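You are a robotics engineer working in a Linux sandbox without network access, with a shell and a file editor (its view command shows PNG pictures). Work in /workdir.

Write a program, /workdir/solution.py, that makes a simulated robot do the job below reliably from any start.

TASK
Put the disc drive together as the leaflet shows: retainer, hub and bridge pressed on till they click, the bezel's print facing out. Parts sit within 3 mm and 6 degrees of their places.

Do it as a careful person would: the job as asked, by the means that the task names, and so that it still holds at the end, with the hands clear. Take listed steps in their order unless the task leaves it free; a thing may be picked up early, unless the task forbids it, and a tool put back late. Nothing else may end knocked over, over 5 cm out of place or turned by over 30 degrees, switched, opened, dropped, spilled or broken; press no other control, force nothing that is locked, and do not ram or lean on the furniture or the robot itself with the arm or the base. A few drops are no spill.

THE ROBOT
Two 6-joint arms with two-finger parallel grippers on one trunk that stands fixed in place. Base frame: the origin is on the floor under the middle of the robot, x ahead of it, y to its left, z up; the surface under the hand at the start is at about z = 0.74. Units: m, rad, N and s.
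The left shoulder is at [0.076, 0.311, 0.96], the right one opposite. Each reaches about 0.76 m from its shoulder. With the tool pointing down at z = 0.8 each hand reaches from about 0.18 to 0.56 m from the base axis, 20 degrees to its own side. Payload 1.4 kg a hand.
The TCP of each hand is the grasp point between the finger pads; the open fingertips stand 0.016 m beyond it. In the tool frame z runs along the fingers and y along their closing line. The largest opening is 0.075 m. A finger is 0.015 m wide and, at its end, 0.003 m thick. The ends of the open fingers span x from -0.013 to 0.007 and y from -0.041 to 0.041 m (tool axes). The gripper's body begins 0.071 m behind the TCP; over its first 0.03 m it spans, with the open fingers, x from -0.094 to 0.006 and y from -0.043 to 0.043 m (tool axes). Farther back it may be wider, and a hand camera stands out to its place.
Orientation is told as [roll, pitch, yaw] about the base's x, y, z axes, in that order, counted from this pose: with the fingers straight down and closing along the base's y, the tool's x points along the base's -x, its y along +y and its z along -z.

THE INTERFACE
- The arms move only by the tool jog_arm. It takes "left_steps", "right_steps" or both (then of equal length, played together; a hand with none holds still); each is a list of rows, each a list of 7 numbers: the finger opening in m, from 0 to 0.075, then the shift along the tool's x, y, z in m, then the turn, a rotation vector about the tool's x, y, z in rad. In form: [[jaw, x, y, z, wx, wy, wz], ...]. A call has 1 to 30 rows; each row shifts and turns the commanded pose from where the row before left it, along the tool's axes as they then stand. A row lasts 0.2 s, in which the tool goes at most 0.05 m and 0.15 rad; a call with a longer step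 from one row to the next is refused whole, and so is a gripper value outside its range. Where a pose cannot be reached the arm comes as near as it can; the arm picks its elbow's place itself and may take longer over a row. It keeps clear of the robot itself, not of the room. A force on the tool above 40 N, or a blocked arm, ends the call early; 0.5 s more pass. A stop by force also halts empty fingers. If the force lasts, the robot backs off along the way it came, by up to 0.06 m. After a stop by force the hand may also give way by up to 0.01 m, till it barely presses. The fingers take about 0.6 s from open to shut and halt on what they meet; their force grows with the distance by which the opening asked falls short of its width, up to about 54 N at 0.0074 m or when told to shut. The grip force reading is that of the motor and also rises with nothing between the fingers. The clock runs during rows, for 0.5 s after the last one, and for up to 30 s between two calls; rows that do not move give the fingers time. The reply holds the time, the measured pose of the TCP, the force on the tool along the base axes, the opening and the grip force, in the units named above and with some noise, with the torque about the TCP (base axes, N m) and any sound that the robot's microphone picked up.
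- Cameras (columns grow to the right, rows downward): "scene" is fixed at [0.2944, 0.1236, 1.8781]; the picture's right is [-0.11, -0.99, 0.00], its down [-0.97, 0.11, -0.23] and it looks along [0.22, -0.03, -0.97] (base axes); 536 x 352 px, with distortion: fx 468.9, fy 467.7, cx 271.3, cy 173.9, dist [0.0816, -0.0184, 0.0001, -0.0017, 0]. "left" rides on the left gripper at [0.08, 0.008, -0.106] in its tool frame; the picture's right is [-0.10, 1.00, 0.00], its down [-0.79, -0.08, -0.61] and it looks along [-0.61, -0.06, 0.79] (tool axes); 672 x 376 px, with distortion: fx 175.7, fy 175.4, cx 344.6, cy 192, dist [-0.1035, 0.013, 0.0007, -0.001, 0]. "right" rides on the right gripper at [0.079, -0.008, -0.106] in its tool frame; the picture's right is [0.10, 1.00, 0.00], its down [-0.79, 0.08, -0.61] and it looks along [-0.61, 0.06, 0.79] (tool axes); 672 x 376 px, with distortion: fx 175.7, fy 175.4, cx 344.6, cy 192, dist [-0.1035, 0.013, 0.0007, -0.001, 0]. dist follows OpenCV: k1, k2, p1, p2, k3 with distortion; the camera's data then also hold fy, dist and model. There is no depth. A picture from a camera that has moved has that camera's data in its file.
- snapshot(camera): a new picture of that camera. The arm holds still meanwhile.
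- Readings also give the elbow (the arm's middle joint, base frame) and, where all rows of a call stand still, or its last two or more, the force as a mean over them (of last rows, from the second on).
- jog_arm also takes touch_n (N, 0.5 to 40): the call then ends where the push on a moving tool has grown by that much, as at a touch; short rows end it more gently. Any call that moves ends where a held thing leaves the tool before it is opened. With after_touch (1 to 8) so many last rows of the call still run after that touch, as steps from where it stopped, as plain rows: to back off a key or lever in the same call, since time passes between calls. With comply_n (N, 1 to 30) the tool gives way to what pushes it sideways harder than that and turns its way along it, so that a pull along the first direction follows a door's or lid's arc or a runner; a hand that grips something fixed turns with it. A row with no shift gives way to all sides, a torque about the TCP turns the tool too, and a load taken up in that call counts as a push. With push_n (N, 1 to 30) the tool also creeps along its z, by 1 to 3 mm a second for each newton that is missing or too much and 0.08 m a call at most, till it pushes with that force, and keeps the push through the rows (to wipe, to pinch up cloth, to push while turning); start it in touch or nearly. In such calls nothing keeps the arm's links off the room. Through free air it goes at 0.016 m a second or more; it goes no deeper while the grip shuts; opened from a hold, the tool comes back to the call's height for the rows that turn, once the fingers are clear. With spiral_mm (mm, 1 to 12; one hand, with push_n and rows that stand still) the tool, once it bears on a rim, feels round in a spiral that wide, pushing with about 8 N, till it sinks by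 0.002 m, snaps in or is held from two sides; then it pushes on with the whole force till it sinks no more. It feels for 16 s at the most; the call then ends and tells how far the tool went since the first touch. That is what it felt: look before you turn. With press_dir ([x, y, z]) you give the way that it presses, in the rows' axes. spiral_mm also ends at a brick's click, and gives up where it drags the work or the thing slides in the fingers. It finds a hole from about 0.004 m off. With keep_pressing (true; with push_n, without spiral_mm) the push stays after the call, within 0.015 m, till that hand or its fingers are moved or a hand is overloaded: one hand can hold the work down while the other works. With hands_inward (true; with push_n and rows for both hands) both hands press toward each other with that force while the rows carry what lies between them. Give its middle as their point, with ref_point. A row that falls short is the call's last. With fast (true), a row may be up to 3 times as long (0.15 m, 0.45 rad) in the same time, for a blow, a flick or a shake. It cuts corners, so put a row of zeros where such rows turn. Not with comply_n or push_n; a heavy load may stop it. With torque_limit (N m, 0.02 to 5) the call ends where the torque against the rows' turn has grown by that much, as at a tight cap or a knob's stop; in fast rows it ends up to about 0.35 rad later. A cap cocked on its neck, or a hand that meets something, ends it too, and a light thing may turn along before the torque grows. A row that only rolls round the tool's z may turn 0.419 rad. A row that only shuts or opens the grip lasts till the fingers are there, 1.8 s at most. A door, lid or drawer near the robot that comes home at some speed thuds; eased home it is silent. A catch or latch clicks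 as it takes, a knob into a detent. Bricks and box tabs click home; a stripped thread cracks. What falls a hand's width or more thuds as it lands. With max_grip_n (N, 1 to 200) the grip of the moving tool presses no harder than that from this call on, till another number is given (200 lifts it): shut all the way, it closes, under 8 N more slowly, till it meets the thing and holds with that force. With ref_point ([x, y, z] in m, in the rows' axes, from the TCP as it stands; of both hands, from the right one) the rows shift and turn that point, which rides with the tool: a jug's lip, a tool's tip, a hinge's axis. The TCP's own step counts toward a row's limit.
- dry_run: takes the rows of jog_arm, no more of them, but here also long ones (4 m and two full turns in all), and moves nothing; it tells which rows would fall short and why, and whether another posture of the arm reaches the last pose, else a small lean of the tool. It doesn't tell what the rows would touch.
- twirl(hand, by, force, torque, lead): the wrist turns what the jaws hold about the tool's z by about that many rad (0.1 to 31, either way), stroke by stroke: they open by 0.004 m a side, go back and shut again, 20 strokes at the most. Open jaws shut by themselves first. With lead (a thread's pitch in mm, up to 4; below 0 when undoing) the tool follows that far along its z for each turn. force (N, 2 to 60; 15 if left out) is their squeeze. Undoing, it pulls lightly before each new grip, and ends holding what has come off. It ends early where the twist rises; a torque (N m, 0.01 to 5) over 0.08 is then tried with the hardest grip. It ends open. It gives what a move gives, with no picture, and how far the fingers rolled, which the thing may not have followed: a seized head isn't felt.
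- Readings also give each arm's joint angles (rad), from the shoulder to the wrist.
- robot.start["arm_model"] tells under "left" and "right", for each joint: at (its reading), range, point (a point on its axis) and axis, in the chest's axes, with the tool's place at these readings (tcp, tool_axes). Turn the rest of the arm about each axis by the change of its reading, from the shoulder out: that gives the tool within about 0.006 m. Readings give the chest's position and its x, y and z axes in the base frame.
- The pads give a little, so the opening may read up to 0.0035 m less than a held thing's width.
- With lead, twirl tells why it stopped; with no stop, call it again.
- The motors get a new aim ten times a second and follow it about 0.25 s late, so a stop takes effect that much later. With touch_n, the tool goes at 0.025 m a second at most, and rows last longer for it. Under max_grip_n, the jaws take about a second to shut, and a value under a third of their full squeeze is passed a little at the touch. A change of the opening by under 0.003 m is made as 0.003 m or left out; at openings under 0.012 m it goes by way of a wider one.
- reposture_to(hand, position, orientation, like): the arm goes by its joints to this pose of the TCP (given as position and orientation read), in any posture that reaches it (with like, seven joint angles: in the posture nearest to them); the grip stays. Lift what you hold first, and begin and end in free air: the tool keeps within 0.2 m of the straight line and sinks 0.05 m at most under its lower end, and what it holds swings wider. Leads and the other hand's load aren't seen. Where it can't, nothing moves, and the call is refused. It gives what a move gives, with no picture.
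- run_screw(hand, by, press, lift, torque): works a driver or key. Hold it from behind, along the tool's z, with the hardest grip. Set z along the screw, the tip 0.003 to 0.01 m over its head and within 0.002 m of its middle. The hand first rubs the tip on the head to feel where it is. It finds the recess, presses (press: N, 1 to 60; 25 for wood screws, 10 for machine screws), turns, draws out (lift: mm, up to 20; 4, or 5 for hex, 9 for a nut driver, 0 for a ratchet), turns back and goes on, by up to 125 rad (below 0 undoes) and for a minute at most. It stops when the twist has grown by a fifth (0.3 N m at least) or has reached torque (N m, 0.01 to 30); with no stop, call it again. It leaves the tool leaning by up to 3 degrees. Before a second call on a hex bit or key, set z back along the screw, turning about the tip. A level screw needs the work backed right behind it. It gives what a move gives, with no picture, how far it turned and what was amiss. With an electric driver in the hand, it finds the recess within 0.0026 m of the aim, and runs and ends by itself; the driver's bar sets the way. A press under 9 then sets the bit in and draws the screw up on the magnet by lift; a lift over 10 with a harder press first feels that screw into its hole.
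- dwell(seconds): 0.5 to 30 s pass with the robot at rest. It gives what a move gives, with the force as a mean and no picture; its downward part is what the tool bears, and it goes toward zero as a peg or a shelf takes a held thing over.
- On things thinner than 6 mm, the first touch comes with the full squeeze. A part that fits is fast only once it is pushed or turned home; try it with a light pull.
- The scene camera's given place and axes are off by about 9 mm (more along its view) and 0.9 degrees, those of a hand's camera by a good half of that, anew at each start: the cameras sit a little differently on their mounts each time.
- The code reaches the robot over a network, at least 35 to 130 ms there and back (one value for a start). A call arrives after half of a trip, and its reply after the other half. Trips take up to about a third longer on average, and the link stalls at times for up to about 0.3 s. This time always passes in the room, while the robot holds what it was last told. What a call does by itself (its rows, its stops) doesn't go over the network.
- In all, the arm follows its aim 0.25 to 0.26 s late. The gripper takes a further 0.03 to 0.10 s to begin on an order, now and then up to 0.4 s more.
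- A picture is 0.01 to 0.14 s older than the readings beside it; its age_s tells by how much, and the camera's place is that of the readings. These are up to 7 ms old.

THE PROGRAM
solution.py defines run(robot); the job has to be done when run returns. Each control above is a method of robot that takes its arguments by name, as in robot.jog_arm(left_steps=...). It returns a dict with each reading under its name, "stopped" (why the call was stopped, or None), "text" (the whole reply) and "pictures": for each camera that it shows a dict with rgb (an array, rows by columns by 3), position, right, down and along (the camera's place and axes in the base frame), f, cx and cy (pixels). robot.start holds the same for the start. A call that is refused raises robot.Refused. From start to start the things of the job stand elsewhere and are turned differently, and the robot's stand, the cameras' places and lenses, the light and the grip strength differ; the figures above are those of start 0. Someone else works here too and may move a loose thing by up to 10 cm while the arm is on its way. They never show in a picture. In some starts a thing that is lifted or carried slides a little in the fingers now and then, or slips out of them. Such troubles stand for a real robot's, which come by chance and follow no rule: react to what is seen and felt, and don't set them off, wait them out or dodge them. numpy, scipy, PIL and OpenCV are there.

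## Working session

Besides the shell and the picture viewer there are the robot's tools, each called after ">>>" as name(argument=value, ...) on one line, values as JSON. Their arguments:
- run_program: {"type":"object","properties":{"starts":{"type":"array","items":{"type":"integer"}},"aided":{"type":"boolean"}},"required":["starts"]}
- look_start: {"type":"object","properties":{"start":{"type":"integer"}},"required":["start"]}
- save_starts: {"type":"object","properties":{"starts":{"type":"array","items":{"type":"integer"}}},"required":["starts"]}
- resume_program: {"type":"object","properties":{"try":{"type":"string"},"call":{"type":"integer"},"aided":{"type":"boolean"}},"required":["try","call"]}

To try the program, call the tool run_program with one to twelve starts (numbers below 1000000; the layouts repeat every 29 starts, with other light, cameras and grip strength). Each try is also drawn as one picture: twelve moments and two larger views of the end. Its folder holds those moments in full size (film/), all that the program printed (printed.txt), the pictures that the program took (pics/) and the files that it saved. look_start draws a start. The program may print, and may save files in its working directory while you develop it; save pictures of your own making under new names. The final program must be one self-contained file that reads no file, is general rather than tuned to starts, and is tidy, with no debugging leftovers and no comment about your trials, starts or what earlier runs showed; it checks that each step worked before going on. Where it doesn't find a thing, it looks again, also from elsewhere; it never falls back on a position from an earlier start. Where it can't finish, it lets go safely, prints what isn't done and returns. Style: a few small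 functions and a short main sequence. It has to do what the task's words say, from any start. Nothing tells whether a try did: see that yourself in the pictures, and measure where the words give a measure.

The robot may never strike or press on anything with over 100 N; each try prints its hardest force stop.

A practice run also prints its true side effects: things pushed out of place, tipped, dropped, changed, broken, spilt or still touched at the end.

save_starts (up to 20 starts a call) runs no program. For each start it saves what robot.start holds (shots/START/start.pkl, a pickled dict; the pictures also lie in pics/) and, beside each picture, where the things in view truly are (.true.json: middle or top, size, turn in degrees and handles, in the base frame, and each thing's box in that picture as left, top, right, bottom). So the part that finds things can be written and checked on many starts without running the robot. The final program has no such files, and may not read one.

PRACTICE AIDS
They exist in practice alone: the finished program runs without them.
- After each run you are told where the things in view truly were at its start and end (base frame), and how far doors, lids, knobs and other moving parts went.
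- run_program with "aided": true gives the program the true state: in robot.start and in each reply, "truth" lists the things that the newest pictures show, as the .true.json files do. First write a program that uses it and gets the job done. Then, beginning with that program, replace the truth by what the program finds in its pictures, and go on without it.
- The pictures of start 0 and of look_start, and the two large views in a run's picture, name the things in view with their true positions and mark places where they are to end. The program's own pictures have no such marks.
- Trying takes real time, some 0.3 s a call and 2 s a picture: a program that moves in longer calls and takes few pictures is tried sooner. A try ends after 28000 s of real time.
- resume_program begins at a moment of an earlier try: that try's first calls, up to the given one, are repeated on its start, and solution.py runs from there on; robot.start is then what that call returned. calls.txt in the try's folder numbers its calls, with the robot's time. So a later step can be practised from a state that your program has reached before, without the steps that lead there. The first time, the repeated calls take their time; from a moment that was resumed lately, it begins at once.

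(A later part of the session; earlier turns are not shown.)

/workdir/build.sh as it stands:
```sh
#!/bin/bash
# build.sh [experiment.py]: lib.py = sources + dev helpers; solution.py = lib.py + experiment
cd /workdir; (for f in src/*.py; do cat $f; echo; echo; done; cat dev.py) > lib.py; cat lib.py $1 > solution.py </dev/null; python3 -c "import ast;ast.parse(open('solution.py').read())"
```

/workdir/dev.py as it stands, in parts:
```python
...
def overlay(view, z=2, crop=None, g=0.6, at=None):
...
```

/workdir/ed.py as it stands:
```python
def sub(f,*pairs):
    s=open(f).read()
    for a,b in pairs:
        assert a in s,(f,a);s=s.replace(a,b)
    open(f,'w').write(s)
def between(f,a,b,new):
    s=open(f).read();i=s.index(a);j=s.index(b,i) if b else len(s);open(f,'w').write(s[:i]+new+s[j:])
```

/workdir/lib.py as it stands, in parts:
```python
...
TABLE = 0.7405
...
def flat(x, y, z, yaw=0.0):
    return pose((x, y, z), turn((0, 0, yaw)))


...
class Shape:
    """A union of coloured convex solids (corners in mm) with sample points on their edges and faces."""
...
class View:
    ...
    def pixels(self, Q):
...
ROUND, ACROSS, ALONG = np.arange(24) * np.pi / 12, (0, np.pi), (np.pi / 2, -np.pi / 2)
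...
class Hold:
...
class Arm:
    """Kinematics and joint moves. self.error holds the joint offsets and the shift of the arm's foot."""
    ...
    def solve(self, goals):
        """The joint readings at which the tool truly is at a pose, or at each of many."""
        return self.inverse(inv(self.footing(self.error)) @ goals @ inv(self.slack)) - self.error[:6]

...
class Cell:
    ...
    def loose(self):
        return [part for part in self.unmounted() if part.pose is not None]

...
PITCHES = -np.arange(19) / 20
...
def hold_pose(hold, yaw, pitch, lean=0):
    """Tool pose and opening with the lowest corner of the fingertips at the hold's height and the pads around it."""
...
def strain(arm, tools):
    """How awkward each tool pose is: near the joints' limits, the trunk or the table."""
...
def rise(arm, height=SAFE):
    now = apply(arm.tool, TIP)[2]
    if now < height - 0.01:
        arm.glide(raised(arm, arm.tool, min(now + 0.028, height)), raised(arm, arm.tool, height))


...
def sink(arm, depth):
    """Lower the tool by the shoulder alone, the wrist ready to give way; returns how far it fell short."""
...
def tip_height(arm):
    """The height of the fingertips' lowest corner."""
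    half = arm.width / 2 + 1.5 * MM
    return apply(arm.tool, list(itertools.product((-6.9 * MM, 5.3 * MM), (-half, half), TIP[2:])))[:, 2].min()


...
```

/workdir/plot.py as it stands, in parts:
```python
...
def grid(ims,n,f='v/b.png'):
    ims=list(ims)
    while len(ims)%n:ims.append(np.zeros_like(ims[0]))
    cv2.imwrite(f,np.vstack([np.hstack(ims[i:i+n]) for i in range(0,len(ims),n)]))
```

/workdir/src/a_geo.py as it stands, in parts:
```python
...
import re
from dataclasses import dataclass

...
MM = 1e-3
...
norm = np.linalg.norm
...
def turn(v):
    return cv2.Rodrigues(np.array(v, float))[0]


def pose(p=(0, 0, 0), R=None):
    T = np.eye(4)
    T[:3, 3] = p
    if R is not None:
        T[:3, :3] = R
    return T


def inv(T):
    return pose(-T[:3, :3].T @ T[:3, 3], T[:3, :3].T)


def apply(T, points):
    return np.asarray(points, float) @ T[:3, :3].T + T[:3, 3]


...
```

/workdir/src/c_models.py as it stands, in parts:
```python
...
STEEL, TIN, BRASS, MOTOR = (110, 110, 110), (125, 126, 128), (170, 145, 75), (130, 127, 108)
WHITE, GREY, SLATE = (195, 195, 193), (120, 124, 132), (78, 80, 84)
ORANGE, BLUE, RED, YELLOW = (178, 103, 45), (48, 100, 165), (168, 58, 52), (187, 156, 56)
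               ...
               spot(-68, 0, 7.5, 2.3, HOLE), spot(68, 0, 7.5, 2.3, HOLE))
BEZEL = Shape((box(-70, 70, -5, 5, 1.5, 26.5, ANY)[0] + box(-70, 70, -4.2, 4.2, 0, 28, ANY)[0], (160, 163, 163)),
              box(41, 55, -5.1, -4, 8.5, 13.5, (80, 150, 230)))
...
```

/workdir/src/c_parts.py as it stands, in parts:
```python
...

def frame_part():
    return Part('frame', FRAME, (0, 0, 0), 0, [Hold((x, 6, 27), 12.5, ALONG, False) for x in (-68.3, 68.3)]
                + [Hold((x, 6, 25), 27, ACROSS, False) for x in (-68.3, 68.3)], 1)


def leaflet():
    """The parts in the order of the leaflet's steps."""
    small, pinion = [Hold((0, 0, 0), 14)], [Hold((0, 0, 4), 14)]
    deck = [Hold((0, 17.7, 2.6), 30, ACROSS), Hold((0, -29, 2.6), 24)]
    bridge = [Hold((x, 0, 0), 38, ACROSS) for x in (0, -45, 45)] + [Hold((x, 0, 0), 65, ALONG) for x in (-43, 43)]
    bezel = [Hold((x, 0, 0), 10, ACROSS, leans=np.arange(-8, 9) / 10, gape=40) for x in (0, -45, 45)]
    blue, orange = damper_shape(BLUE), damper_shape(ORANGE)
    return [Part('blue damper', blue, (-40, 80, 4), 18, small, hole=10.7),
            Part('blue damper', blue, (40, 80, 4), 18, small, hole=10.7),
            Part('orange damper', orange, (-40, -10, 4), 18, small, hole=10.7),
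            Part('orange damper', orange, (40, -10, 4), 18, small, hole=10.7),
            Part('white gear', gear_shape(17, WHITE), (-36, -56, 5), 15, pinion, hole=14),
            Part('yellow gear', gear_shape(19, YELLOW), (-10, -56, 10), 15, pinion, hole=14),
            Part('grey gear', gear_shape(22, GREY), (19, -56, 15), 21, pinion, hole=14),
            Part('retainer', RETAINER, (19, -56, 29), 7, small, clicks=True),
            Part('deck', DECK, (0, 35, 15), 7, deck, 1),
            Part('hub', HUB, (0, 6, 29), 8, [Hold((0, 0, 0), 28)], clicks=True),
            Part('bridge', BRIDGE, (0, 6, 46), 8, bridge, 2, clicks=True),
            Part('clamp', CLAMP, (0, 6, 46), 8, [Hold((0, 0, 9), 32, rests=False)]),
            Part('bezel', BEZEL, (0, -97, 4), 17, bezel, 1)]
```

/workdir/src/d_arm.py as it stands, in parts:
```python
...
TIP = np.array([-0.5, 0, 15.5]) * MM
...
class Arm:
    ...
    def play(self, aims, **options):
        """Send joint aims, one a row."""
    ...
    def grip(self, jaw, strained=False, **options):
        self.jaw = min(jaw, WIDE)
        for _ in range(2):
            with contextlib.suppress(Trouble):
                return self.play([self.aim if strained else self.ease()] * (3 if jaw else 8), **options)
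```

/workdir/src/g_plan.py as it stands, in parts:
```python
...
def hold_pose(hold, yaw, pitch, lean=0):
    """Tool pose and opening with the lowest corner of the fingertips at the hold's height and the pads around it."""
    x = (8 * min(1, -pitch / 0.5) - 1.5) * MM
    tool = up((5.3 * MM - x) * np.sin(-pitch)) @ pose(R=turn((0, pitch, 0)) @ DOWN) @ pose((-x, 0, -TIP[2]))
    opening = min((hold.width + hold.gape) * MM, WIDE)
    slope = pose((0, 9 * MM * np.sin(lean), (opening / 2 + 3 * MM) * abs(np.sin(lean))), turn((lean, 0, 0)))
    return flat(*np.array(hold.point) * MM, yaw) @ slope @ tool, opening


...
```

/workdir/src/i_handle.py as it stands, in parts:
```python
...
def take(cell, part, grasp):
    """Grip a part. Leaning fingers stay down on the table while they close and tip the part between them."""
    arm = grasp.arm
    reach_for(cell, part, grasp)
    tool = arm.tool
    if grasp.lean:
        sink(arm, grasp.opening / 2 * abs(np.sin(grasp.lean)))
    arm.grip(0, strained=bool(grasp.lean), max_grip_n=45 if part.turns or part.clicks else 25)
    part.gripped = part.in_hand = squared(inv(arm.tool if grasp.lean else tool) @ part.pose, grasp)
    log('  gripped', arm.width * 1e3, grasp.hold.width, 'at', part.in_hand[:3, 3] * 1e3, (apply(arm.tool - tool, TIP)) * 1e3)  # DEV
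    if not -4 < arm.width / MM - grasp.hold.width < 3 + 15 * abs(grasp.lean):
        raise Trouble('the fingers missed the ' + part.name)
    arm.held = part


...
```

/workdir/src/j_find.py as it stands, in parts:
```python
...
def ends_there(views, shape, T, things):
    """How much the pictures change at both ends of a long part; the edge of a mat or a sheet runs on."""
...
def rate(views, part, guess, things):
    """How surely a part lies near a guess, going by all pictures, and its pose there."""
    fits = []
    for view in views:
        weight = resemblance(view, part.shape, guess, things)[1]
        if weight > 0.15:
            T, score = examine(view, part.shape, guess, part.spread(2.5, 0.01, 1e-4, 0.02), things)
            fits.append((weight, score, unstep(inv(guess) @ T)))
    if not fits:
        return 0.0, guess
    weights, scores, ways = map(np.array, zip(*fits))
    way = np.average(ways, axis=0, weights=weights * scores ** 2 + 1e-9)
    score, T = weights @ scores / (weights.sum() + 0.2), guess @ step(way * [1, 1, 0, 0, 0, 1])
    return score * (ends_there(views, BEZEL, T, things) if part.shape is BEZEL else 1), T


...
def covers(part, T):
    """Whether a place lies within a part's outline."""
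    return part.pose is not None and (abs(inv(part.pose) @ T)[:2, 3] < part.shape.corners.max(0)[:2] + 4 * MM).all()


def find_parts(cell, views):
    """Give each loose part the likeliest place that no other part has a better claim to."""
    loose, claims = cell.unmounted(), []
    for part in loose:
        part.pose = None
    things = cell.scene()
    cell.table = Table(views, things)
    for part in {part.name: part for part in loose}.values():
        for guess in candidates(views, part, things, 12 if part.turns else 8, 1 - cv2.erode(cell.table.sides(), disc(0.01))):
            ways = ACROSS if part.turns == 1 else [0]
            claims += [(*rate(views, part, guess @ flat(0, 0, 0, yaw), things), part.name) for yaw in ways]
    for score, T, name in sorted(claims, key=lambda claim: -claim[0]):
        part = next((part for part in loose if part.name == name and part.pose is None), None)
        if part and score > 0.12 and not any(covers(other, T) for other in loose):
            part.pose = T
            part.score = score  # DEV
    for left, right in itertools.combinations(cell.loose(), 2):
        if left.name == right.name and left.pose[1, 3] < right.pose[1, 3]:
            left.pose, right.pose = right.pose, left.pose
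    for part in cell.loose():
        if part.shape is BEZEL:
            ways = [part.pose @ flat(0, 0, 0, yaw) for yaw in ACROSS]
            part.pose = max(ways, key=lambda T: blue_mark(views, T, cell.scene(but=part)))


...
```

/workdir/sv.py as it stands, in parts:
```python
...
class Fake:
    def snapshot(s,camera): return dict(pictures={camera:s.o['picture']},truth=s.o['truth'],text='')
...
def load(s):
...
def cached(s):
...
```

View /workdir/v/b.png

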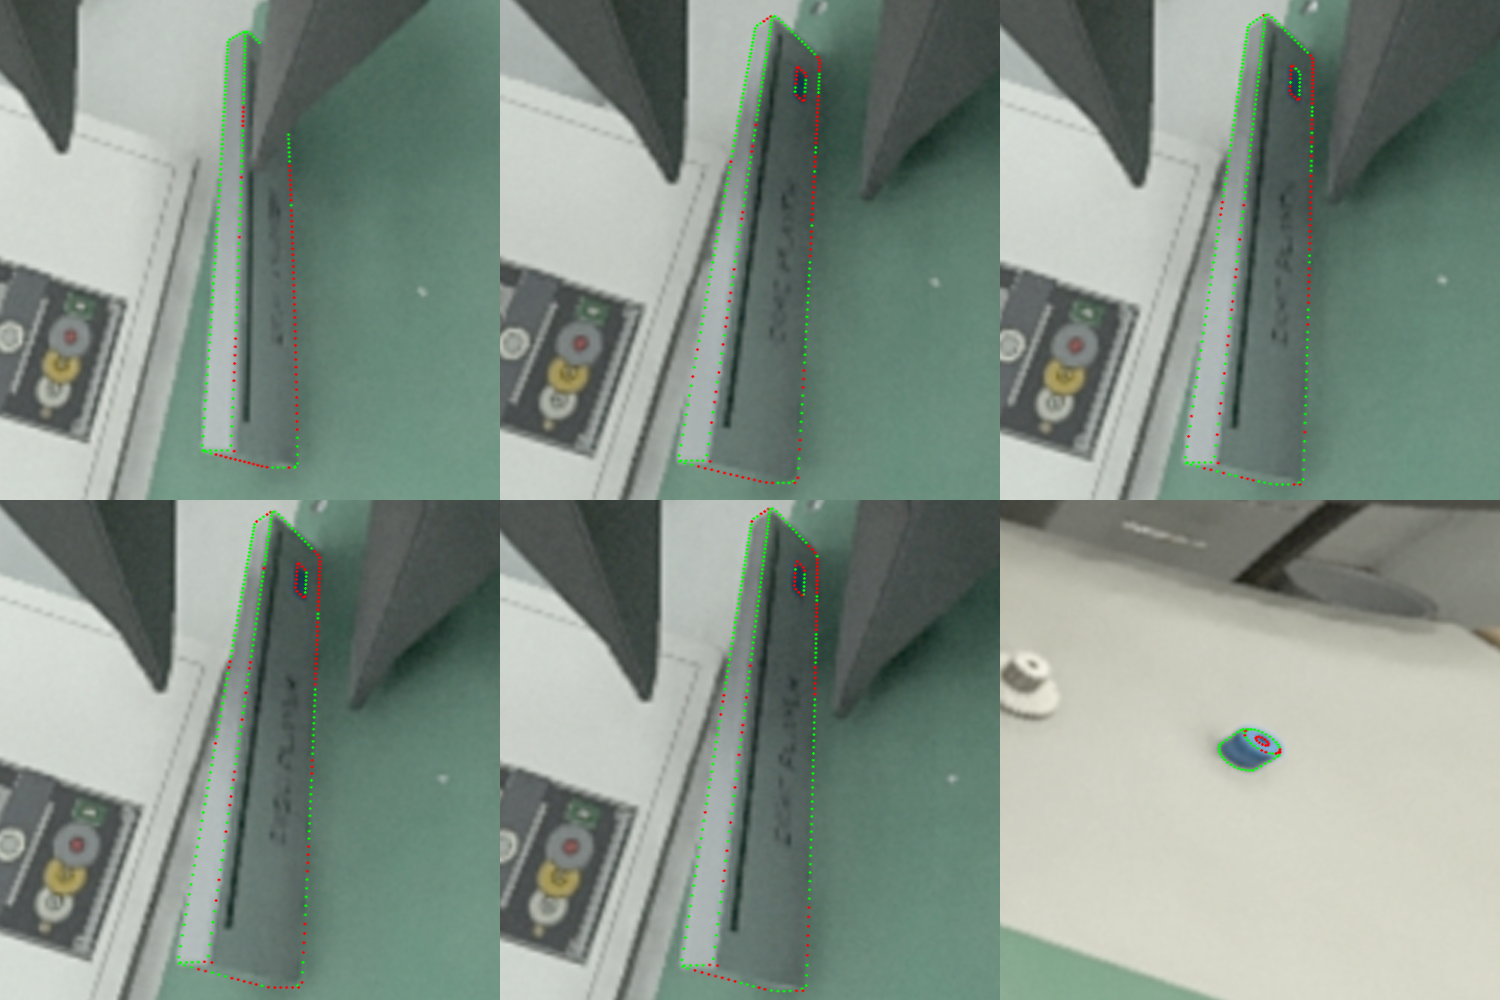

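```bash
cd /workdir && cat plan_test.py | head -30; cat > t.py <<'E'
from lib import *
import lib
lib.log=lambda *a:None
L=pickle.load(open('layouts.pkl','rb'))
st=pickle.load(open('shots/6/start.pkl','rb'))
arms=[Arm(None,s,st) for s in('left','right')]
print(arms[0].limits.T, arms[0].pivots, arms[0].home[:3,3])
for k in range(29):
    ts=L[k];ts=ts.values() if isinstance(ts,dict) else ts
    t=[t for t in ts if 'bezel' in t['name']]
    if not t: print(k,'none');continue
    t=t[0];T=flat(*t['centre'][:2],TABLE,np.radians(t['yaw']))
    out=[]
    for lean in 0,.2,.3,.4,.5,.6,.7,.8:
        best=(0,)
        for arm in arms:
            for x in 0,-45,45,-60,60:
                h=Hold((x,0,0),10,ACROSS,gape=40)
                W=list(itertools.product(ACROSS,PITCHES,(lean,-lean)))
                tools=T@np.array([hold_pose(h,*w)[0] for w in W]);q=arm.solve(tools);ok=np.isfinite(strain(arm,tools))
                if ok.any():
                    i=np.argmax(np.where(ok,q[:,2],0));best=max(best,(q[i,2],arm.side[0],x,W[i][1]))
        out.append(best)
    if out[0][0]<1.1:print(k,t['centre'][:2],t['yaw'],' | '.join(f'{b[0]:.2f}'+''.join(f' {x}' for x in b[1:]) for b in out))
E
python3 t.py
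```

```text
from rp import *
import lib,sys
out=[];lib.log=lambda *a:out.append(a)
c=Cell(None,pickle.load(open('shots/26/start.pkl','rb')));L=pickle.load(open('layouts.pkl','rb'))
class V:quality=1
c.look=lambda *a,**k:V
def gap(c,arm,tool,opening,but):
    g=gripper_shape(opening,arm.mirror);P=np.r_[g.skin,g.points];P=apply(tool,P[P[:,2]<.009]);d=1
    for sh,T in c.scene(but=but):
        Q=apply(inv(T),P)
        for pl,*_ in sh.solids:d=min(d,(Q@pl[:,:3].T+pl[:,3]).max(1).min())
    return d*1e3
def take(c,p,g):
    o=out[-1];g.arm.held=p;p.in_hand=inv(g.tool);P=p.pose;g.arm.held=None;d=gap(c,g.arm,P@g.tool,g.opening,p)
    if o[0]=='SHIFT':line.append(f"{p.name[:3]}{'' if g.hold is p.holds[0] else p.holds.index(g.hold)}"+(f"({g.arm.side[0]}{o[5]:.2f}"+(f" l{g.lean:.1f}" if g.lean else '')+f" e{o[12]:.2f} c{g.cost:.1f}+{o[10]:.1f})" if g.cost+o[10]>2.5 else ''))
    elif o[2]>2:line.append(f'{p.name}!{o[2]:.1f}')
    if d<4:line.append(f'[{p.name[:3]} GAP {d:.0f}]')
    take.p=p
def put(c,a,places,costs):p=take.p;p.pose=best_place(c.relief(p),a,inv(p.in_hand),places,costs)[1]
def seat(c,a,s):
    p=take.p;d=gap(c,a,c.frame.pose@s@inv(p.in_hand),(p.holds[0].width+9)*MM,p);p.in_frame=s
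    if d<(2.5 if p.name=='bezel' else 5):line.append(f'[{p.name[:3]} SEATGAP {d:.0f}]')
lib.take,lib.put_down,lib.seat_part,lib.let_go,lib.check_seat=take,put,seat,lambda *a:0,lambda *a:0
for s in map(int,sys.argv[1:]):
    c.frame,c.parts=frame_part(),leaflet();line=[];t0=time.time();c.table=Table()
    rest=list(L[s])
    for p in [c.frame]+c.parts:
        t=max((t for t in rest if t['name'].endswith(p.name)),key=lambda t:t['centre'][1],default=None)
        if not t:line.append('no-'+p.name);continue
        rest.remove(t);p.pose=flat(*t['centre'][:2],TABLE,np.radians(t['yaw']))
[[-2.53 -1.49  0.45 -1.49  0.08 -2.01]
 [ 2.97  2.01  3.    1.49  3.06  2.01]] [[0.06 0.3  0.92]
 [0.08 0.3  0.96]
 [0.08 0.3  1.22]
 [0.32 0.3  1.28]
 [0.36 0.3  1.21]
 [0.32 0.3  1.17]] [0.28 0.3  1.04]
0 [0.702, -0.255] 64.0 0.00 | 0.82 r -60 -0.9 | 1.04 r -60 -0.9 | 1.20 r -60 -0.9 | 1.33 r -60 -0.9 | 1.44 r -60 -0.85 | 1.54 r -60 -0.8 | 1.62 r -60 -0.75
1 [0.659, -0.196] -95.0 0.00 | 0.00 | 0.82 r 60 -0.55 | 1.08 r 60 -0.5 | 1.27 r 60 -0.5 | 1.43 r 60 -0.45 | 1.56 r 60 -0.45 | 1.66 r 60 -0.45
2 [0.572, -0.281] -89.0 0.85 r -60 -0.55 | 1.32 r -60 -0.5 | 1.49 r -45 -0.4 | 1.64 r 45 -0.35 | 1.78 r 0 -0.25 | 1.90 r 0 -0.25 | 2.00 r 0 -0.25 | 2.09 r 0 -0.25
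6 [0.719, -0.089] -79.0 0.00 | 0.00 | 0.00 | 0.00 | 0.00 | 0.00 | 0.68 r 60 -0.3 | 0.93 r 60 -0.3
8 [0.662, -0.188] -93.0 0.00 | 0.00 | 0.71 r 60 -0.5 | 1.01 r 60 -0.45 | 1.22 r 60 -0.45 | 1.38 r 60 -0.45 | 1.52 r 60 -0.4 | 1.63 r 60 -0.4
10 [0.667, -0.123] -98.0 0.00 | 0.61 r 60 -0.9 | 0.91 r 60 -0.9 | 1.12 r 60 -0.8 | 1.28 r 60 -0.75 | 1.41 r 60 -0.7 | 1.52 r 60 -0.7 | 1.62 r 60 -0.65
11 [0.641, -0.075] -92.0 0.00 | 0.69 r 60 -0.9 | 0.96 r 60 -0.85 | 1.16 r 60 -0.75 | 1.32 r 60 -0.7 | 1.45 r 60 -0.7 | 1.57 r 60 -0.65 | 1.66 r 60 -0.6
13 [0.683, -0.286] -96.0 0.00 | 0.00 | 0.00 | 0.74 r 45 -0.3 | 1.02 r 60 -0.3 | 1.22 r 60 -0.3 | 1.38 r 60 -0.3 | 1.50 r 60 -0.3
14 [0.69, -0.183] 81.0 0.00 | 0.00 | 0.00 | 0.87 r -60 -0.65 | 1.09 r -60 -0.65 | 1.26 r -60 -0.6 | 1.40 r -60 -0.6 | 1.51 r -60 -0.55
15 [0.643, -0.031] -102.0 0.67 r 60 -0.9 | 1.11 r 60 -0.9 | 1.26 r 60 -0.9 | 1.38 r 60 -0.9 | 1.48 r 60 -0.9 | 1.57 r 60 -0.9 | 1.64 r 60 -0.9 | 1.70 r 60 -0.9
16 [0.664, -0.102] -115.0 1.05 r 60 -0.9 | 1.33 r 60 -0.9 | 1.44 r 60 -0.9 | 1.54 r 60 -0.9 | 1.62 r 60 -0.9 | 1.69 r 60 -0.9 | 1.75 r 60 -0.9 | 1.80 r 60 -0.9
19 [0.655, -0.109] -93.0 0.00 | 0.00 | 0.84 r 60 -0.75 | 1.08 r 60 -0.7 | 1.26 r 60 -0.65 | 1.40 r 60 -0.65 | 1.52 r 60 -0.6 | 1.62 r 60 -0.6
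20 [0.749, -0.334] -72.0 0.00 | 0.00 | 0.00 | 0.00 | 0.00 | 0.81 r -60 -0.65 | 1.02 r -60 -0.6 | 1.17 r -60 -0.6
21 [0.66, -0.21] -91.0 0.00 | 0.00 | 0.67 r 60 -0.35 | 0.99 r 60 -0.35 | 1.20 r 60 -0.35 | 1.37 r 60 -0.35 | 1.51 r 60 -0.35 | 1.62 r 60 -0.35
25 [0.734, -0.205] -89.0 0.00 | 0.00 | 0.00 | 0.00 | 0.00 | 0.00 | 0.85 r 60 -0.3 | 1.05 r 60 -0.3
26 [0.682, -0.308] -127.0 0.91 r 60 -0.9 | 1.26 r 60 -0.9 | 1.39 r 60 -0.9 | 1.50 r 60 -0.9 | 1.60 r 60 -0.9 | 1.68 r 60 -0.9 | 1.75 r 60 -0.9 | 1.81 r 60 -0.85
27 [0.674, -0.276] -91.0 0.00 | 0.00 | 0.00 | 0.81 r 60 -0.3 | 1.07 r 60 -0.3 | 1.26 r 60 -0.3 | 1.41 r 45 -0.25 | 1.53 r 45 -0.25
```

```bash
cd /workdir && python3 - <<'E'
import pickle,numpy as np
P=pickle.load(open('runs/024_start296/plays.pkl','rb'));R=pickle.load(open('runs/024_start296/rec.pkl','rb'))
ps=[p for p in P if p[5] in(283,284,285)][:5]
for p in ps:print(p[5],p[1][-1].round(4).tolist(),p[2],p[3],p[4])
open('exp/e10.py','w').write(f'''
def run(robot):
    st=pickle.load(open('/workdir/shots/6/start.pkl','rb')) if 'arm_model' not in robot.start else robot.start
    arm=Arm(robot,'right',dict(st,**robot.start));arm.aim=np.array({ps[1][1][-1].tolist()});arm.jaw=0.05
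    arm.error=np.array({R[284]['error'].tolist()});bezel=np.array({R[284]['parts'][13][0].tolist()})
    def tell(w):
        t=[t for t in robot.snapshot(camera='right')['truth'] if 'bezel' in t['name']][0]
        print(w,arm.width,apply(arm.tool,TIP)*1e3,round((tip_height(arm)-TABLE)*1e3,1),arm.force,t['centre'],t['tilt'])
    tell('start')
    #MORE
    arm.play(np.array({ps[2][1].tolist()}));tell('sunk')
    for jaw in (44,38,32,26,20,14):
        arm.grip(jaw*MM,strained=True);tell(jaw)
    arm.grip(0,strained=True,max_grip_n=45);tell(0)
    rise(arm);tell('up')
''')
E
./build.sh exp/e10.py
```

```text
283 [0.2571, 1.2793, 0.9991, 0.0741, 1.6236, 1.6877] [0.255 1.237 1.002 0.087 1.63  1.686] [-4.6 -0.3  4.9] 0.0502
284 [0.2463, 1.3237, 0.8911, 0.1588, 1.5988, 1.666] [0.25  1.274 0.922 0.138 1.618 1.681] [-15.2  -3.5   5.5] 0.0502
285 [0.2463, 1.3348, 0.9204, 0.1214, 1.6134, 1.6827] [0.25  1.278 0.92  0.133 1.618 1.681] [-7.1 -1.4  5.8] 0.0502
285 [0.2463, 1.3348, 0.9204, 0.1214, 1.6134, 1.6827] [0.248 1.299 0.92  0.112 1.614 1.682] [-0.9  0.   2.9] 0.0
285 [0.2463, 1.2928, 0.9204, 0.1039, 1.6134, 1.6827] [0.248 1.297 0.92  0.113 1.614 1.682] [ 2.   0.7 -0.3] 0.016
```

>>> resume_program(try="024_start296", call=1083, aided=true)

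```text
start 296: the program ran to its end; ended at 1153 s after 28 calls; force stops 0; side effects: drv bezel is still touched; picture: runs/025_start296/film.png
truly, at the start (base frame, m): drive frame middle [0.553, 0.097, 0.768], turned -90.0 degrees; orange damper middle [0.592, 0.206, 0.747], turned -148.0 degrees; orange damper middle [0.376, 0.129, 0.745], turned 127.0 degrees; blue damper middle [0.381, 0.231, 0.745], turned -175.0 degrees; blue damper middle [0.465, 0.302, 0.747], turned 80.0 degrees; white gear middle [0.41, 0.006, 0.747], turned -96.0 degrees; yellow gear middle [0.389, -0.195, 0.747], turned 5.0 degrees; grey gear middle [0.525, 0.228, 0.748], turned -90.0 degrees; laser deck middle [0.681, 0.307, 0.752], turned 26.0 degrees; white disc clamp middle [0.341, -0.128, 0.748], turned 174.0 degrees; front bezel middle [0.719, -0.089, 0.755], turned -79.0 degrees; red gear retainer middle [0.586, -0.206, 0.747], turned -112.0 degrees; black spindle hub middle [0.486, -0.039, 0.748], turned 28.0 degrees; clamp bridge middle [0.6, -0.109, 0.745], turned -25.0 degrees; small red valve middle [0.504, -0.281, 0.784], turned -82.0 degrees; white caddy middle [0.41, 0.545, 0.756], turned -90.0 degrees
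truly, at the end (base frame, m): drive frame middle [0.338, 0.005, 0.767], turned -90.0 degrees; orange damper middle [0.329, -0.035, 0.749], turned 31.0 degrees; blue damper middle [0.419, -0.034, 0.749], turned 41.0 degrees; white gear middle [0.282, 0.041, 0.752], turned -71.0 degrees; yellow gear middle [0.283, 0.014, 0.757], turned 67.0 degrees; grey gear middle [0.283, -0.015, 0.762], turned -45.0 degrees; laser deck middle [0.373, 0.006, 0.766], turned -90.0 degrees; white disc clamp middle [0.344, 0.004, 0.796], turned -141.0 degrees; front bezel middle [0.716, -0.09, 0.82], turned -79.0 degrees; red gear retainer middle [0.283, -0.014, 0.775], turned -37.0 degrees; black spindle hub middle [0.344, 0.006, 0.777], turned 71.0 degrees; clamp bridge middle [0.344, 0.005, 0.791], turned -90.0 degrees; big brown valve middle [0.696, -0.281, 0.803], turned -78.0 degrees; blue can capacitor middle [0.632, -0.281, 0.79], turned -84.0 degrees; leaflet middle [0.865, 0.085, 0.873], turned -90.0 degrees; small red valve middle [0.568, -0.281, 0.784], turned -102.0 degrees
start 0.0502 [724.3  -92.26 762.21] 2.4 [-15.2  -3.5   4.2] [0.719, -0.089, 0.755] 0
sunk 0.0502 [724.76 -92.14 761.11] 1.3 [-5.6 -2.   6.7] [0.719, -0.089, 0.755] 0
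44 0.0429 [724.55 -91.83 758.76] 1.6 [-11.2  -2.8   7.3] [0.719, -0.089, 0.755] 0
38 0.038 [724.17 -91.55 757.15] 1.8 [-1.7 -0.6  5.8] [0.719, -0.089, 0.755] 0
32 0.0308 [723.94 -93.04 754.66] 1.9 [-1.1  0.3  5. ] [0.719, -0.089, 0.755] 0
26 0.0258 [723.69 -93.11 753.02] 2.0 [-1.7  0.1  4. ] [0.72, -0.089, 0.755] 0
20 0.0194 [723.83 -92.89 751.2 ] 2.5 [-7.6 -1.2  3.9] [0.716, -0.09, 0.753] 50
14 0.0156 [723.69 -93.12 750.3 ] 3.0 [1.5 0.6 2.4] [0.718, -0.09, 0.753] 49
0 0.0091 [723.42 -93.   749.86] 4.9 [-3.8 -0.8  4. ] [0.719, -0.089, 0.754] 45
up 0.0091 [721.74 -93.38 817.96] 73.0 [ 6.7  1.6 -0.7] [0.716, -0.09, 0.82] 44
```

```bash
cd /workdir && sed -i 's/for jaw in (44,38,32,26,20,14):/for jaw in ():/' exp/e10.py && ./build.sh exp/e10.py
```

```text
(no output)
```

>>> resume_program(try="024_start296", call=1083, aided=true)

```text
start 296: the program ran to its end; ended at 1142 s after 10 calls; force stops 0; side effects: none; picture: runs/026_start296/film.png
truly, at the start (base frame, m): drive frame middle [0.553, 0.097, 0.768], turned -90.0 degrees; orange damper middle [0.592, 0.206, 0.747], turned -148.0 degrees; orange damper middle [0.376, 0.129, 0.745], turned 127.0 degrees; blue damper middle [0.381, 0.231, 0.745], turned -175.0 degrees; blue damper middle [0.465, 0.302, 0.747], turned 80.0 degrees; white gear middle [0.41, 0.006, 0.747], turned -96.0 degrees; yellow gear middle [0.389, -0.195, 0.747], turned 5.0 degrees; grey gear middle [0.525, 0.228, 0.748], turned -90.0 degrees; laser deck middle [0.681, 0.307, 0.752], turned 26.0 degrees; white disc clamp middle [0.341, -0.128, 0.748], turned 174.0 degrees; front bezel middle [0.719, -0.089, 0.755], turned -79.0 degrees; red gear retainer middle [0.586, -0.206, 0.747], turned -112.0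 degrees; black spindle hub middle [0.486, -0.039, 0.748], turned 28.0 degrees; clamp bridge middle [0.6, -0.109, 0.745], turned -25.0 degrees; small red valve middle [0.504, -0.281, 0.784], turned -82.0 degrees; white caddy middle [0.41, 0.545, 0.756], turned -90.0 degrees
truly, at the end (base frame, m): drive frame middle [0.338, 0.005, 0.767], turned -90.0 degrees; orange damper middle [0.328, 0.045, 0.749], turned 162.0 degrees; white gear middle [0.282, 0.041, 0.752], turned -71.0 degrees; yellow gear middle [0.283, 0.014, 0.757], turned 67.0 degrees; grey gear middle [0.283, -0.015, 0.762], turned -45.0 degrees; laser deck middle [0.373, 0.006, 0.766], turned -90.0 degrees; white disc clamp middle [0.344, 0.004, 0.796], turned -141.0 degrees; front bezel middle [0.738, -0.086, 0.746], turned -79.0 degrees; red gear retainer middle [0.283, -0.014, 0.775], turned -37.0 degrees; clamp bridge middle [0.344, 0.005, 0.791], turned -90.0 degrees; big brown valve middle [0.696, -0.281, 0.803], turned -78.0 degrees; blue can capacitor middle [0.632, -0.281, 0.79], turned -84.0 degrees; leaflet middle [0.865, 0.085, 0.873], turned -90.0 degrees; small red valve middle [0.568, -0.281, 0.784], turned -102.0 degrees; tall black valve middle [0.696, -0.345, 0.795], turned -106.0 degrees; big brown valve middle [0.632, -0.345, 0.803], turned -99.0 degrees
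start 0.0502 [724.3  -92.26 762.21] 2.4 [-15.7  -4.    5.2] [0.719, -0.089, 0.755] 0
sunk 0.0502 [724.76 -92.14 761.11] 1.3 [-6.6 -1.5  6.3] [0.719, -0.089, 0.755] 0
0 0.0 [724.03 -93.03 750.67] 8.9 [0.9 1.  3.3] [0.738, -0.086, 0.746] 90
up 0.0 [724.52 -92.64 825.49] 83.7 [ 8.1  2.  -0.3] [0.738, -0.086, 0.746] 90
```

```bash
cd /workdir && sed -i 's/for jaw in ():/for jaw in (44,38,32,26,20,14):/; s/    #MORE/    slide(arm,pose(0.007*bezel[:3,1])@arm.tool);tell("slid")/; s/arm.play(np.array(\[\[.*tell(.sunk.)/sink(arm,0.018);tell("sunk")/' exp/e10.py && ./build.sh exp/e10.py
```

```text
(no output)
```

>>> resume_program(try="024_start296", call=1083, aided=true)

```text
start 296: the program ran to its end; ended at 1155 s after 31 calls; force stops 0; side effects: drv bezel is still touched; picture: runs/027_start296/film.png
truly, at the start (base frame, m): drive frame middle [0.553, 0.097, 0.768], turned -90.0 degrees; orange damper middle [0.592, 0.206, 0.747], turned -148.0 degrees; orange damper middle [0.376, 0.129, 0.745], turned 127.0 degrees; blue damper middle [0.381, 0.231, 0.745], turned -175.0 degrees; blue damper middle [0.465, 0.302, 0.747], turned 80.0 degrees; white gear middle [0.41, 0.006, 0.747], turned -96.0 degrees; yellow gear middle [0.389, -0.195, 0.747], turned 5.0 degrees; grey gear middle [0.525, 0.228, 0.748], turned -90.0 degrees; laser deck middle [0.681, 0.307, 0.752], turned 26.0 degrees; white disc clamp middle [0.341, -0.128, 0.748], turned 174.0 degrees; front bezel middle [0.719, -0.089, 0.755], turned -79.0 degrees; red gear retainer middle [0.586, -0.206, 0.747], turned -112.0 degrees; black spindle hub middle [0.486, -0.039, 0.748], turned 28.0 degrees; clamp bridge middle [0.6, -0.109, 0.745], turned -25.0 degrees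; small red valve middle [0.504, -0.281, 0.784], turned -82.0 degrees; white caddy middle [0.41, 0.545, 0.756], turned -90.0 degrees
truly, at the end (base frame, m): drive frame middle [0.338, 0.005, 0.767], turned -90.0 degrees; orange damper middle [0.328, 0.045, 0.749], turned 162.0 degrees; white gear middle [0.282, 0.041, 0.752], turned -71.0 degrees; yellow gear middle [0.283, 0.014, 0.757], turned 67.0 degrees; grey gear middle [0.283, -0.015, 0.762], turned -45.0 degrees; laser deck middle [0.373, 0.006, 0.766], turned -90.0 degrees; white disc clamp middle [0.344, 0.004, 0.796], turned -141.0 degrees; front bezel middle [0.726, -0.089, 0.822], turned -78.0 degrees; red gear retainer middle [0.283, -0.014, 0.775], turned -37.0 degrees; clamp bridge middle [0.344, 0.005, 0.791], turned -90.0 degrees; big brown valve middle [0.696, -0.281, 0.803], turned -78.0 degrees; blue can capacitor middle [0.632, -0.281, 0.79], turned -84.0 degrees; leaflet middle [0.865, 0.085, 0.873], turned -90.0 degrees; small red valve middle [0.568, -0.281, 0.784], turned -102.0 degrees; tall black valve middle [0.696, -0.345, 0.795], turned -106.0 degrees; big brown valve middle [0.632, -0.345, 0.803], turned -99.0 degrees
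start 0.0502 [724.3  -92.26 762.21] 2.4 [-15.7  -4.    5.2] [0.719, -0.089, 0.755] 0
slid 0.0502 [731.19 -92.49 762.94] 3.2 [-17.2  -3.9   4.3] [0.719, -0.089, 0.755] 0
sunk 0.0502 [730.98 -92.17 761.3 ] 1.6 [-5.7  0.6  6.7] [0.719, -0.089, 0.755] 0
44 0.0429 [730.76 -92.57 758.7 ] 1.7 [-4.9  0.   5.9] [0.721, -0.089, 0.755] 0
38 0.038 [730.72 -92.58 757.71] 2.4 [-4.  -0.5  5.6] [0.723, -0.089, 0.755] 0
32 0.0308 [729.24 -92.59 753.71] 1.1 [-7.6 -1.4  6.7] [0.724, -0.088, 0.755] 0
26 0.0258 [729.71 -92.47 753.57] 2.7 [-7.4 -0.5  5.3] [0.726, -0.088, 0.755] 0
20 0.0217 [729.48 -92.54 751.66] 2.2 [-13.7  -2.9   5.4] [0.724, -0.089, 0.752] 56
14 0.0137 [729.42 -92.56 750.96] 4.4 [-5.3 -0.6  3.1] [0.727, -0.088, 0.753] 53
0 0.0091 [730.82 -92.2  752.45] 7.5 [-6.2 -2.   3.6] [0.728, -0.088, 0.754] 45
up 0.0091 [729.93 -92.18 821.89] 77.0 [-8.  -0.9 -0.3] [0.726, -0.089, 0.822] 45
```

```bash
cd /workdir && sed -i 's/pose(0.007\*bezel/pose(-0.004*bezel/' exp/e10.py && ./build.sh exp/e10.py
```

```text
(no output)
```

>>> resume_program(try="024_start296", call=1083, aided=true)

```text
start 296: the program ran to its end; ended at 1155 s after 31 calls; force stops 0; side effects: drv bezel is still touched; picture: runs/028_start296/film.png
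truly, at the start (base frame, m): drive frame middle [0.553, 0.097, 0.768], turned -90.0 degrees; orange damper middle [0.592, 0.206, 0.747], turned -148.0 degrees; orange damper middle [0.376, 0.129, 0.745], turned 127.0 degrees; blue damper middle [0.381, 0.231, 0.745], turned -175.0 degrees; blue damper middle [0.465, 0.302, 0.747], turned 80.0 degrees; white gear middle [0.41, 0.006, 0.747], turned -96.0 degrees; yellow gear middle [0.389, -0.195, 0.747], turned 5.0 degrees; grey gear middle [0.525, 0.228, 0.748], turned -90.0 degrees; laser deck middle [0.681, 0.307, 0.752], turned 26.0 degrees; white disc clamp middle [0.341, -0.128, 0.748], turned 174.0 degrees; front bezel middle [0.719, -0.089, 0.755], turned -79.0 degrees; red gear retainer middle [0.586, -0.206, 0.747], turned -112.0 degrees; black spindle hub middle [0.486, -0.039, 0.748], turned 28.0 degrees; clamp bridge middle [0.6, -0.109, 0.745], turned -25.0 degrees; small red valve middle [0.504, -0.281, 0.784], turned -82.0 degrees; white caddy middle [0.41, 0.545, 0.756], turned -90.0 degrees
truly, at the end (base frame, m): drive frame middle [0.338, 0.005, 0.767], turned -90.0 degrees; orange damper middle [0.328, 0.045, 0.749], turned 162.0 degrees; white gear middle [0.282, 0.041, 0.752], turned -71.0 degrees; yellow gear middle [0.283, 0.014, 0.757], turned 67.0 degrees; grey gear middle [0.283, -0.015, 0.762], turned -45.0 degrees; laser deck middle [0.373, 0.006, 0.766], turned -90.0 degrees; white disc clamp middle [0.344, 0.004, 0.796], turned -141.0 degrees; front bezel middle [0.72, -0.089, 0.824], turned -80.0 degrees; red gear retainer middle [0.283, -0.014, 0.775], turned -37.0 degrees; clamp bridge middle [0.344, 0.005, 0.791], turned -90.0 degrees; big brown valve middle [0.696,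 -0.281, 0.803], turned -78.0 degrees; blue can capacitor middle [0.632, -0.281, 0.79], turned -84.0 degrees; leaflet middle [0.865, 0.085, 0.873], turned -90.0 degrees; small red valve middle [0.568, -0.281, 0.784], turned -102.0 degrees; tall black valve middle [0.696, -0.345, 0.795], turned -106.0 degrees; big brown valve middle [0.632, -0.345, 0.803], turned -99.0 degrees
start 0.0502 [724.3  -92.26 762.21] 2.4 [-15.7  -4.    5.2] [0.719, -0.089, 0.755] 0
slid 0.0502 [724.08 -87.91 762.28] 2.2 [6.4 0.1 4.9] [0.719, -0.089, 0.755] 0
sunk 0.0502 [724.61 -89.   761.49] 1.4 [-8.3 -0.7  7.2] [0.719, -0.089, 0.755] 0
44 0.0429 [723.9  -88.82 759.51] 2.1 [-10.6  -3.6   6.5] [0.719, -0.089, 0.755] 0
38 0.038 [723.72 -88.87 757.62] 2.0 [-6.7 -3.4  6.4] [0.719, -0.089, 0.755] 0
32 0.0308 [723.07 -89.06 754.64] 1.7 [-7.4 -2.7  6. ] [0.719, -0.089, 0.755] 0
26 0.0258 [722.81 -89.13 753.01] 1.9 [-6.7 -2.3  4.9] [0.721, -0.089, 0.756] 1
20 0.0217 [722.85 -89.13 751.27] 1.6 [-7.5 -1.7  4.3] [0.718, -0.089, 0.753] 53
14 0.0137 [722.44 -89.24 749.93] 3.2 [-2.7 -0.6  2.7] [0.72, -0.089, 0.753] 53
0 0.0091 [723.15 -89.06 750.27] 5.2 [-9.9 -2.7  4.5] [0.721, -0.088, 0.754] 47
up 0.0091 [723.45 -88.71 822.59] 77.5 [ 0.5 -0.7 -0.3] [0.72, -0.089, 0.824] 46
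```

```bash
cd /workdir && python3 - <<'E'
import ed
ed.sub('src/i_handle.py',("""        sink(arm, grasp.opening / 2 * abs(np.sin(grasp.lean)))
""","""        sink(arm, grasp.opening / 2 * abs(np.sin(grasp.lean)))
        for jaw in np.arange(grasp.opening, 0.012, -0.006)[1:]:
            arm.grip(jaw, strained=True)
"""),("Leaning fingers stay down on the table while they close and tip the part between them.","Leaning fingers close slowly, so that they stay down on the table and tip the part between them."))
ed.sub('src/g_plan.py',("9 * MM * np.sin(lean)","12 * MM * np.sin(lean)"))
E
cat > t.py <<'E'
from sv import *
c,V,tr=cached(82)
print([ (t['name'],t['centre'],t['size'],t['yaw'],t['tilt']) for t in tr if any(k in t['name'] for k in('bezel','valve','board','capac','rack'))])
ims=[]
for v in V[6:9]:
    at=v.pixels(apply(inv(v.pose),(0.657,-0.28,0.75)))
    ims.append(overlay(v,3,(520,620),at=at))
grid(ims,3)
E
python3 t.py
```

```text
[('front bezel', [0.657, -0.277, 0.746], [0.14, 0.01, 0.028], 4.0, 85), ('small red valve', [0.454, -0.331, 0.784], [0.03, 0.03, 0.078], -82.0, 0), ('blue can capacitor', [0.518, -0.395, 0.79], [0.035, 0.035, 0.089], -72.0, 0), ('small red valve', [0.518, -0.331, 0.784], [0.03, 0.03, 0.078], -102.0, 0), ('big brown valve', [0.646, -0.331, 0.803], [0.044, 0.044, 0.116], -78.0, 0), ('blue can capacitor', [0.582, -0.331, 0.79], [0.035, 0.035, 0.089], -84.0, 0)]
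```

View /workdir/v/b.png

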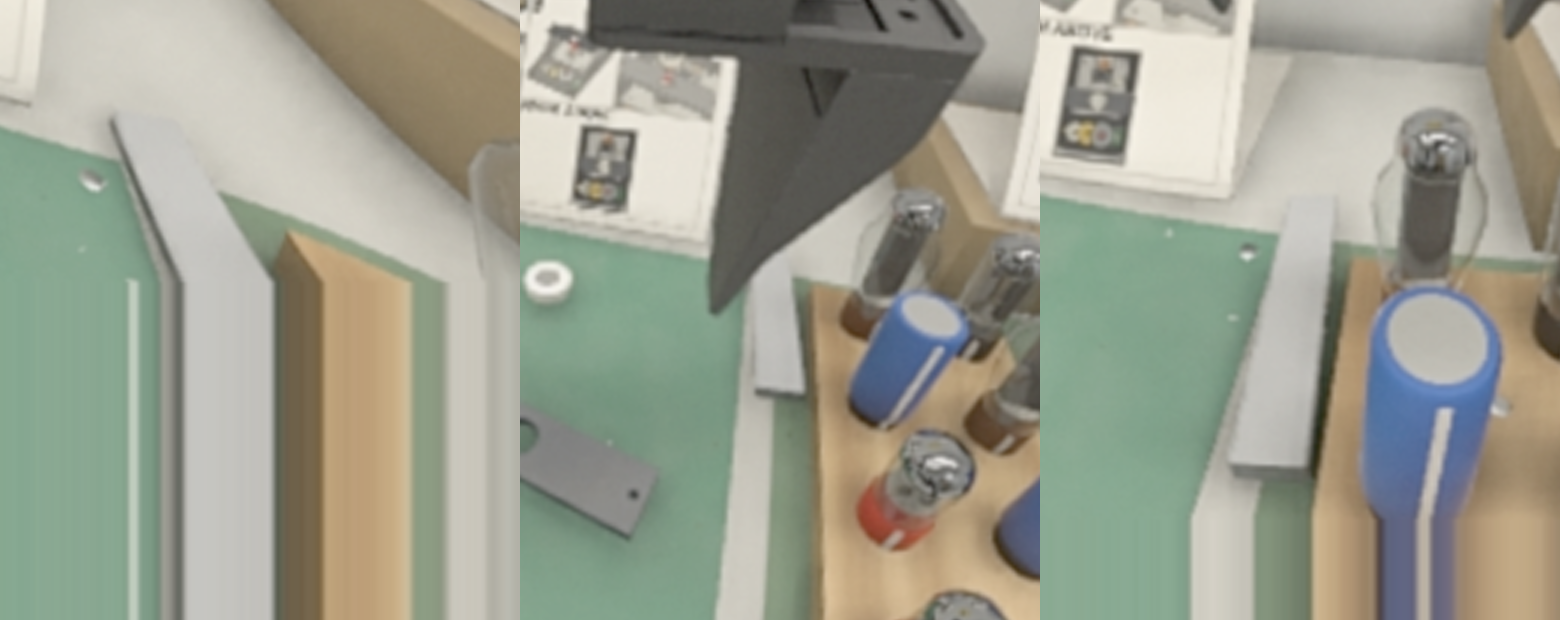

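```bash
cd /workdir && cat an3.py && python3 - <<'E'
import ed
ed.sub('src/a_geo.py',("from dataclasses import dataclass","from dataclasses import dataclass, replace"))
ed.sub('src/c_models.py',("(160, 163, 163)),","SILVER),"),
 ("WHITE, GREY, SLATE = (195, 195, 193), (120, 124, 132), (78, 80, 84)","WHITE, SILVER, GREY, SLATE = (195, 195, 193), (160, 163, 163), (120, 124, 132), (78, 80, 84)"),
 ("PALM = ","""LYING = pose((0, 14 * MM, 5 * MM), turn((np.pi / 2, 0, 0)))
TOPPLED = Shape((apply(LYING, BEZEL.hulls[0]) / MM, SILVER))
PALM = """))
ed.sub('src/c_parts.py',("""    bezel = [Hold((x, 0, 0), 10, ACROSS, leans=np.arange(-8, 9) / 10, gape=40) for x in (0, -45, 45)]
""",""),("17, bezel, 1)","17, STANCES[BEZEL], 1)"),
("def frame_part():","""STANCES = {BEZEL: [Hold((x, 0, 0), 10, ACROSS, leans=np.arange(-8, 9) / 10, gape=40) for x in (0, -45, 45)],
           TOPPLED: [Hold((x, 0, 0), 28, ACROSS, gape=12) for x in (-55, 55)]}


def frame_part():"""))
ed.sub('src/j_find.py',("ends_there(views, BEZEL, T, things) if part.shape is BEZEL else 1","ends_there(views, part.shape, T, things) if part.shape in STANCES else 1"),
("""    for part in {part.name: part for part in loose}.values():
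""","""    kinds = {part.shape: part for part in loose}
    kinds.update({shape: replace(loose[-1], shape=shape, holds=holds) for shape, holds in STANCES.items()})
    for part in kinds.values():
"""),("things), part.name) for yaw in ways]","things), part) for yaw in ways]"),
("for score, T, name in sorted","find_parts.claims = claims  # DEV\n    for score, T, kind in sorted"),("part.name == name and","part.name == kind.name and"),
("            part.pose = T\n","            part.pose, part.shape, part.holds = T, kind.shape, kind.holds\n"))
E
cat > t.py <<'E'
from sv import *
import sys
for s in map(int,sys.argv[1:]):
    c,V,tr=cached(s);find_parts(c,V);t=[t for t in tr if 'bezel' in t['name']][0];p=c.parts[-1]
    def best(shape,near):
        return max([sc for sc,T,k in find_parts.claims if k.shape is shape and (norm(T[:2,3]-t['centre'][:2])<0.03)==near and not any(covers(o,T) for o in c.parts[:-1])]+[0])
    print(s,'up %.2f (%.2f) lying %.2f (%.2f)'%(best(BEZEL,True),best(BEZEL,False),best(TOPPLED,True),best(TOPPLED,False)),'TOPPLED'*(p.shape is TOPPLED),None if p.pose is None else round(norm(p.pose[:2,3]-t['centre'][:2])*1e3),t['tilt'],flush=True)
E
export OMP_NUM_THREADS=1; (python3 t.py $(seq 58 72) 111 > v/o1.txt &  python3 t.py $(seq 73 86) > v/o2.txt; wait); cat v/o1.txt v/o2.txt
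```

```text
from sv import *
import sys
S=starts()
todo=S[int(sys.argv[1])::2] if len(sys.argv)==2 else list(map(int,sys.argv[2:]))
for s in todo:
    c,V,tr=load(s);t0=time.time();line=[]
    out=[];lib.log=lambda *a:out.append(a)
    try:find_frame(c,V)
    except Trouble as e:print(s,e);continue
    t1=time.time()
    try:find_parts(c,V)
    except Trouble as e:print(e)
    for p in [c.frame]+c.parts:
        if p.pose is None:line.append(p.name+' MISSING');continue
        t=truth_of(tr,p,p.pose)
        if not t:line.append(p.name+'?');continue
        d=norm((true_pose(t)-p.pose)[:2,3])*1e3
        line.append(f"{p.name[:3]} {getattr(p,'score',0)*100:.0f}:{d:.0f}"+(f",{np.degrees(wrap(yaw_of(p.pose)-np.radians(t['yaw']))):.0f}" if p.turns else '')+('!!!' if d>15 else ''))
    print(s,s%29,round(t1-t0),round(time.time()-t1),*line,flush=True)
    print('   ',[int(100*max(out[0][1][i:i+4]))//100 for i in range(0,24,4)],sum(v.quality>0 for v in V),end=' ')
    if p.pose is not None:
      for y in ACROSS:
        blue_mark.seen=[];print(round(blue_mark(V,p.pose@flat(0,0,0,y),c.scene(but=p)),2),end=' | ')
    print()
    pickle.dump(([p.pose for p in [c.frame]+c.parts],c.table.taken,c.table.rim),open(f'v/found{s}.pkl','wb'))Traceback (most recent call last):
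  File "/workdir/t.py", line 7, in <module>
    print(s,'up %.2f (%.2f) lying %.2f (%.2f)'%(best(BEZEL,True),best(BEZEL,False),best(TOPPLED,True),best(TOPPLED,False)),'TOPPLED'*(p.shape is TOPPLED),None if p.pose is None else round(norm(p.pose[:2,3]-t['centre'][:2])*1e3),t['tilt'],flush=True)
                                                ~~~~^^^^^^^^^^^^
  File "/workdir/t.py", line 6, in best
    return max([sc for sc,T,k in find_parts.claims if k.shape is shape and (norm(T[:2,3]-t['centre'][:2])<0.03)==near and not any(covers(o,T) for o in c.parts[:-1])]+[0])
                                 ^^^^^^^^^^^^^^^^^
AttributeError: 'function' object has no attribute 'claims'
Traceback (most recent call last):
  File "/workdir/t.py", line 7, in <module>
    print(s,'up %.2f (%.2f) lying %.2f (%.2f)'%(best(BEZEL,True),best(BEZEL,False),best(TOPPLED,True),best(TOPPLED,False)),'TOPPLED'*(p.shape is TOPPLED),None if p.pose is None else round(norm(p.pose[:2,3]-t['centre'][:2])*1e3),t['tilt'],flush=True)
                                                ~~~~^^^^^^^^^^^^
  File "/workdir/t.py", line 6, in best
    return max([sc for sc,T,k in find_parts.claims if k.shape is shape and (norm(T[:2,3]-t['centre'][:2])<0.03)==near and not any(covers(o,T) for o in c.parts[:-1])]+[0])
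                                 ^^^^^^^^^^^^^^^^^
AttributeError: 'function' object has no attribute 'claims'
```

```bash
cd /workdir && ./build.sh; export OMP_NUM_THREADS=1; (python3 t.py $(seq 58 72) 111 > v/o1.txt &  python3 t.py $(seq 73 86) > v/o2.txt; wait); cat v/o1.txt v/o2.txt
```

```text
Still running in the background as job /tmp/bash_jobs.1000/83f30585dcc3 (pid 10263).
```

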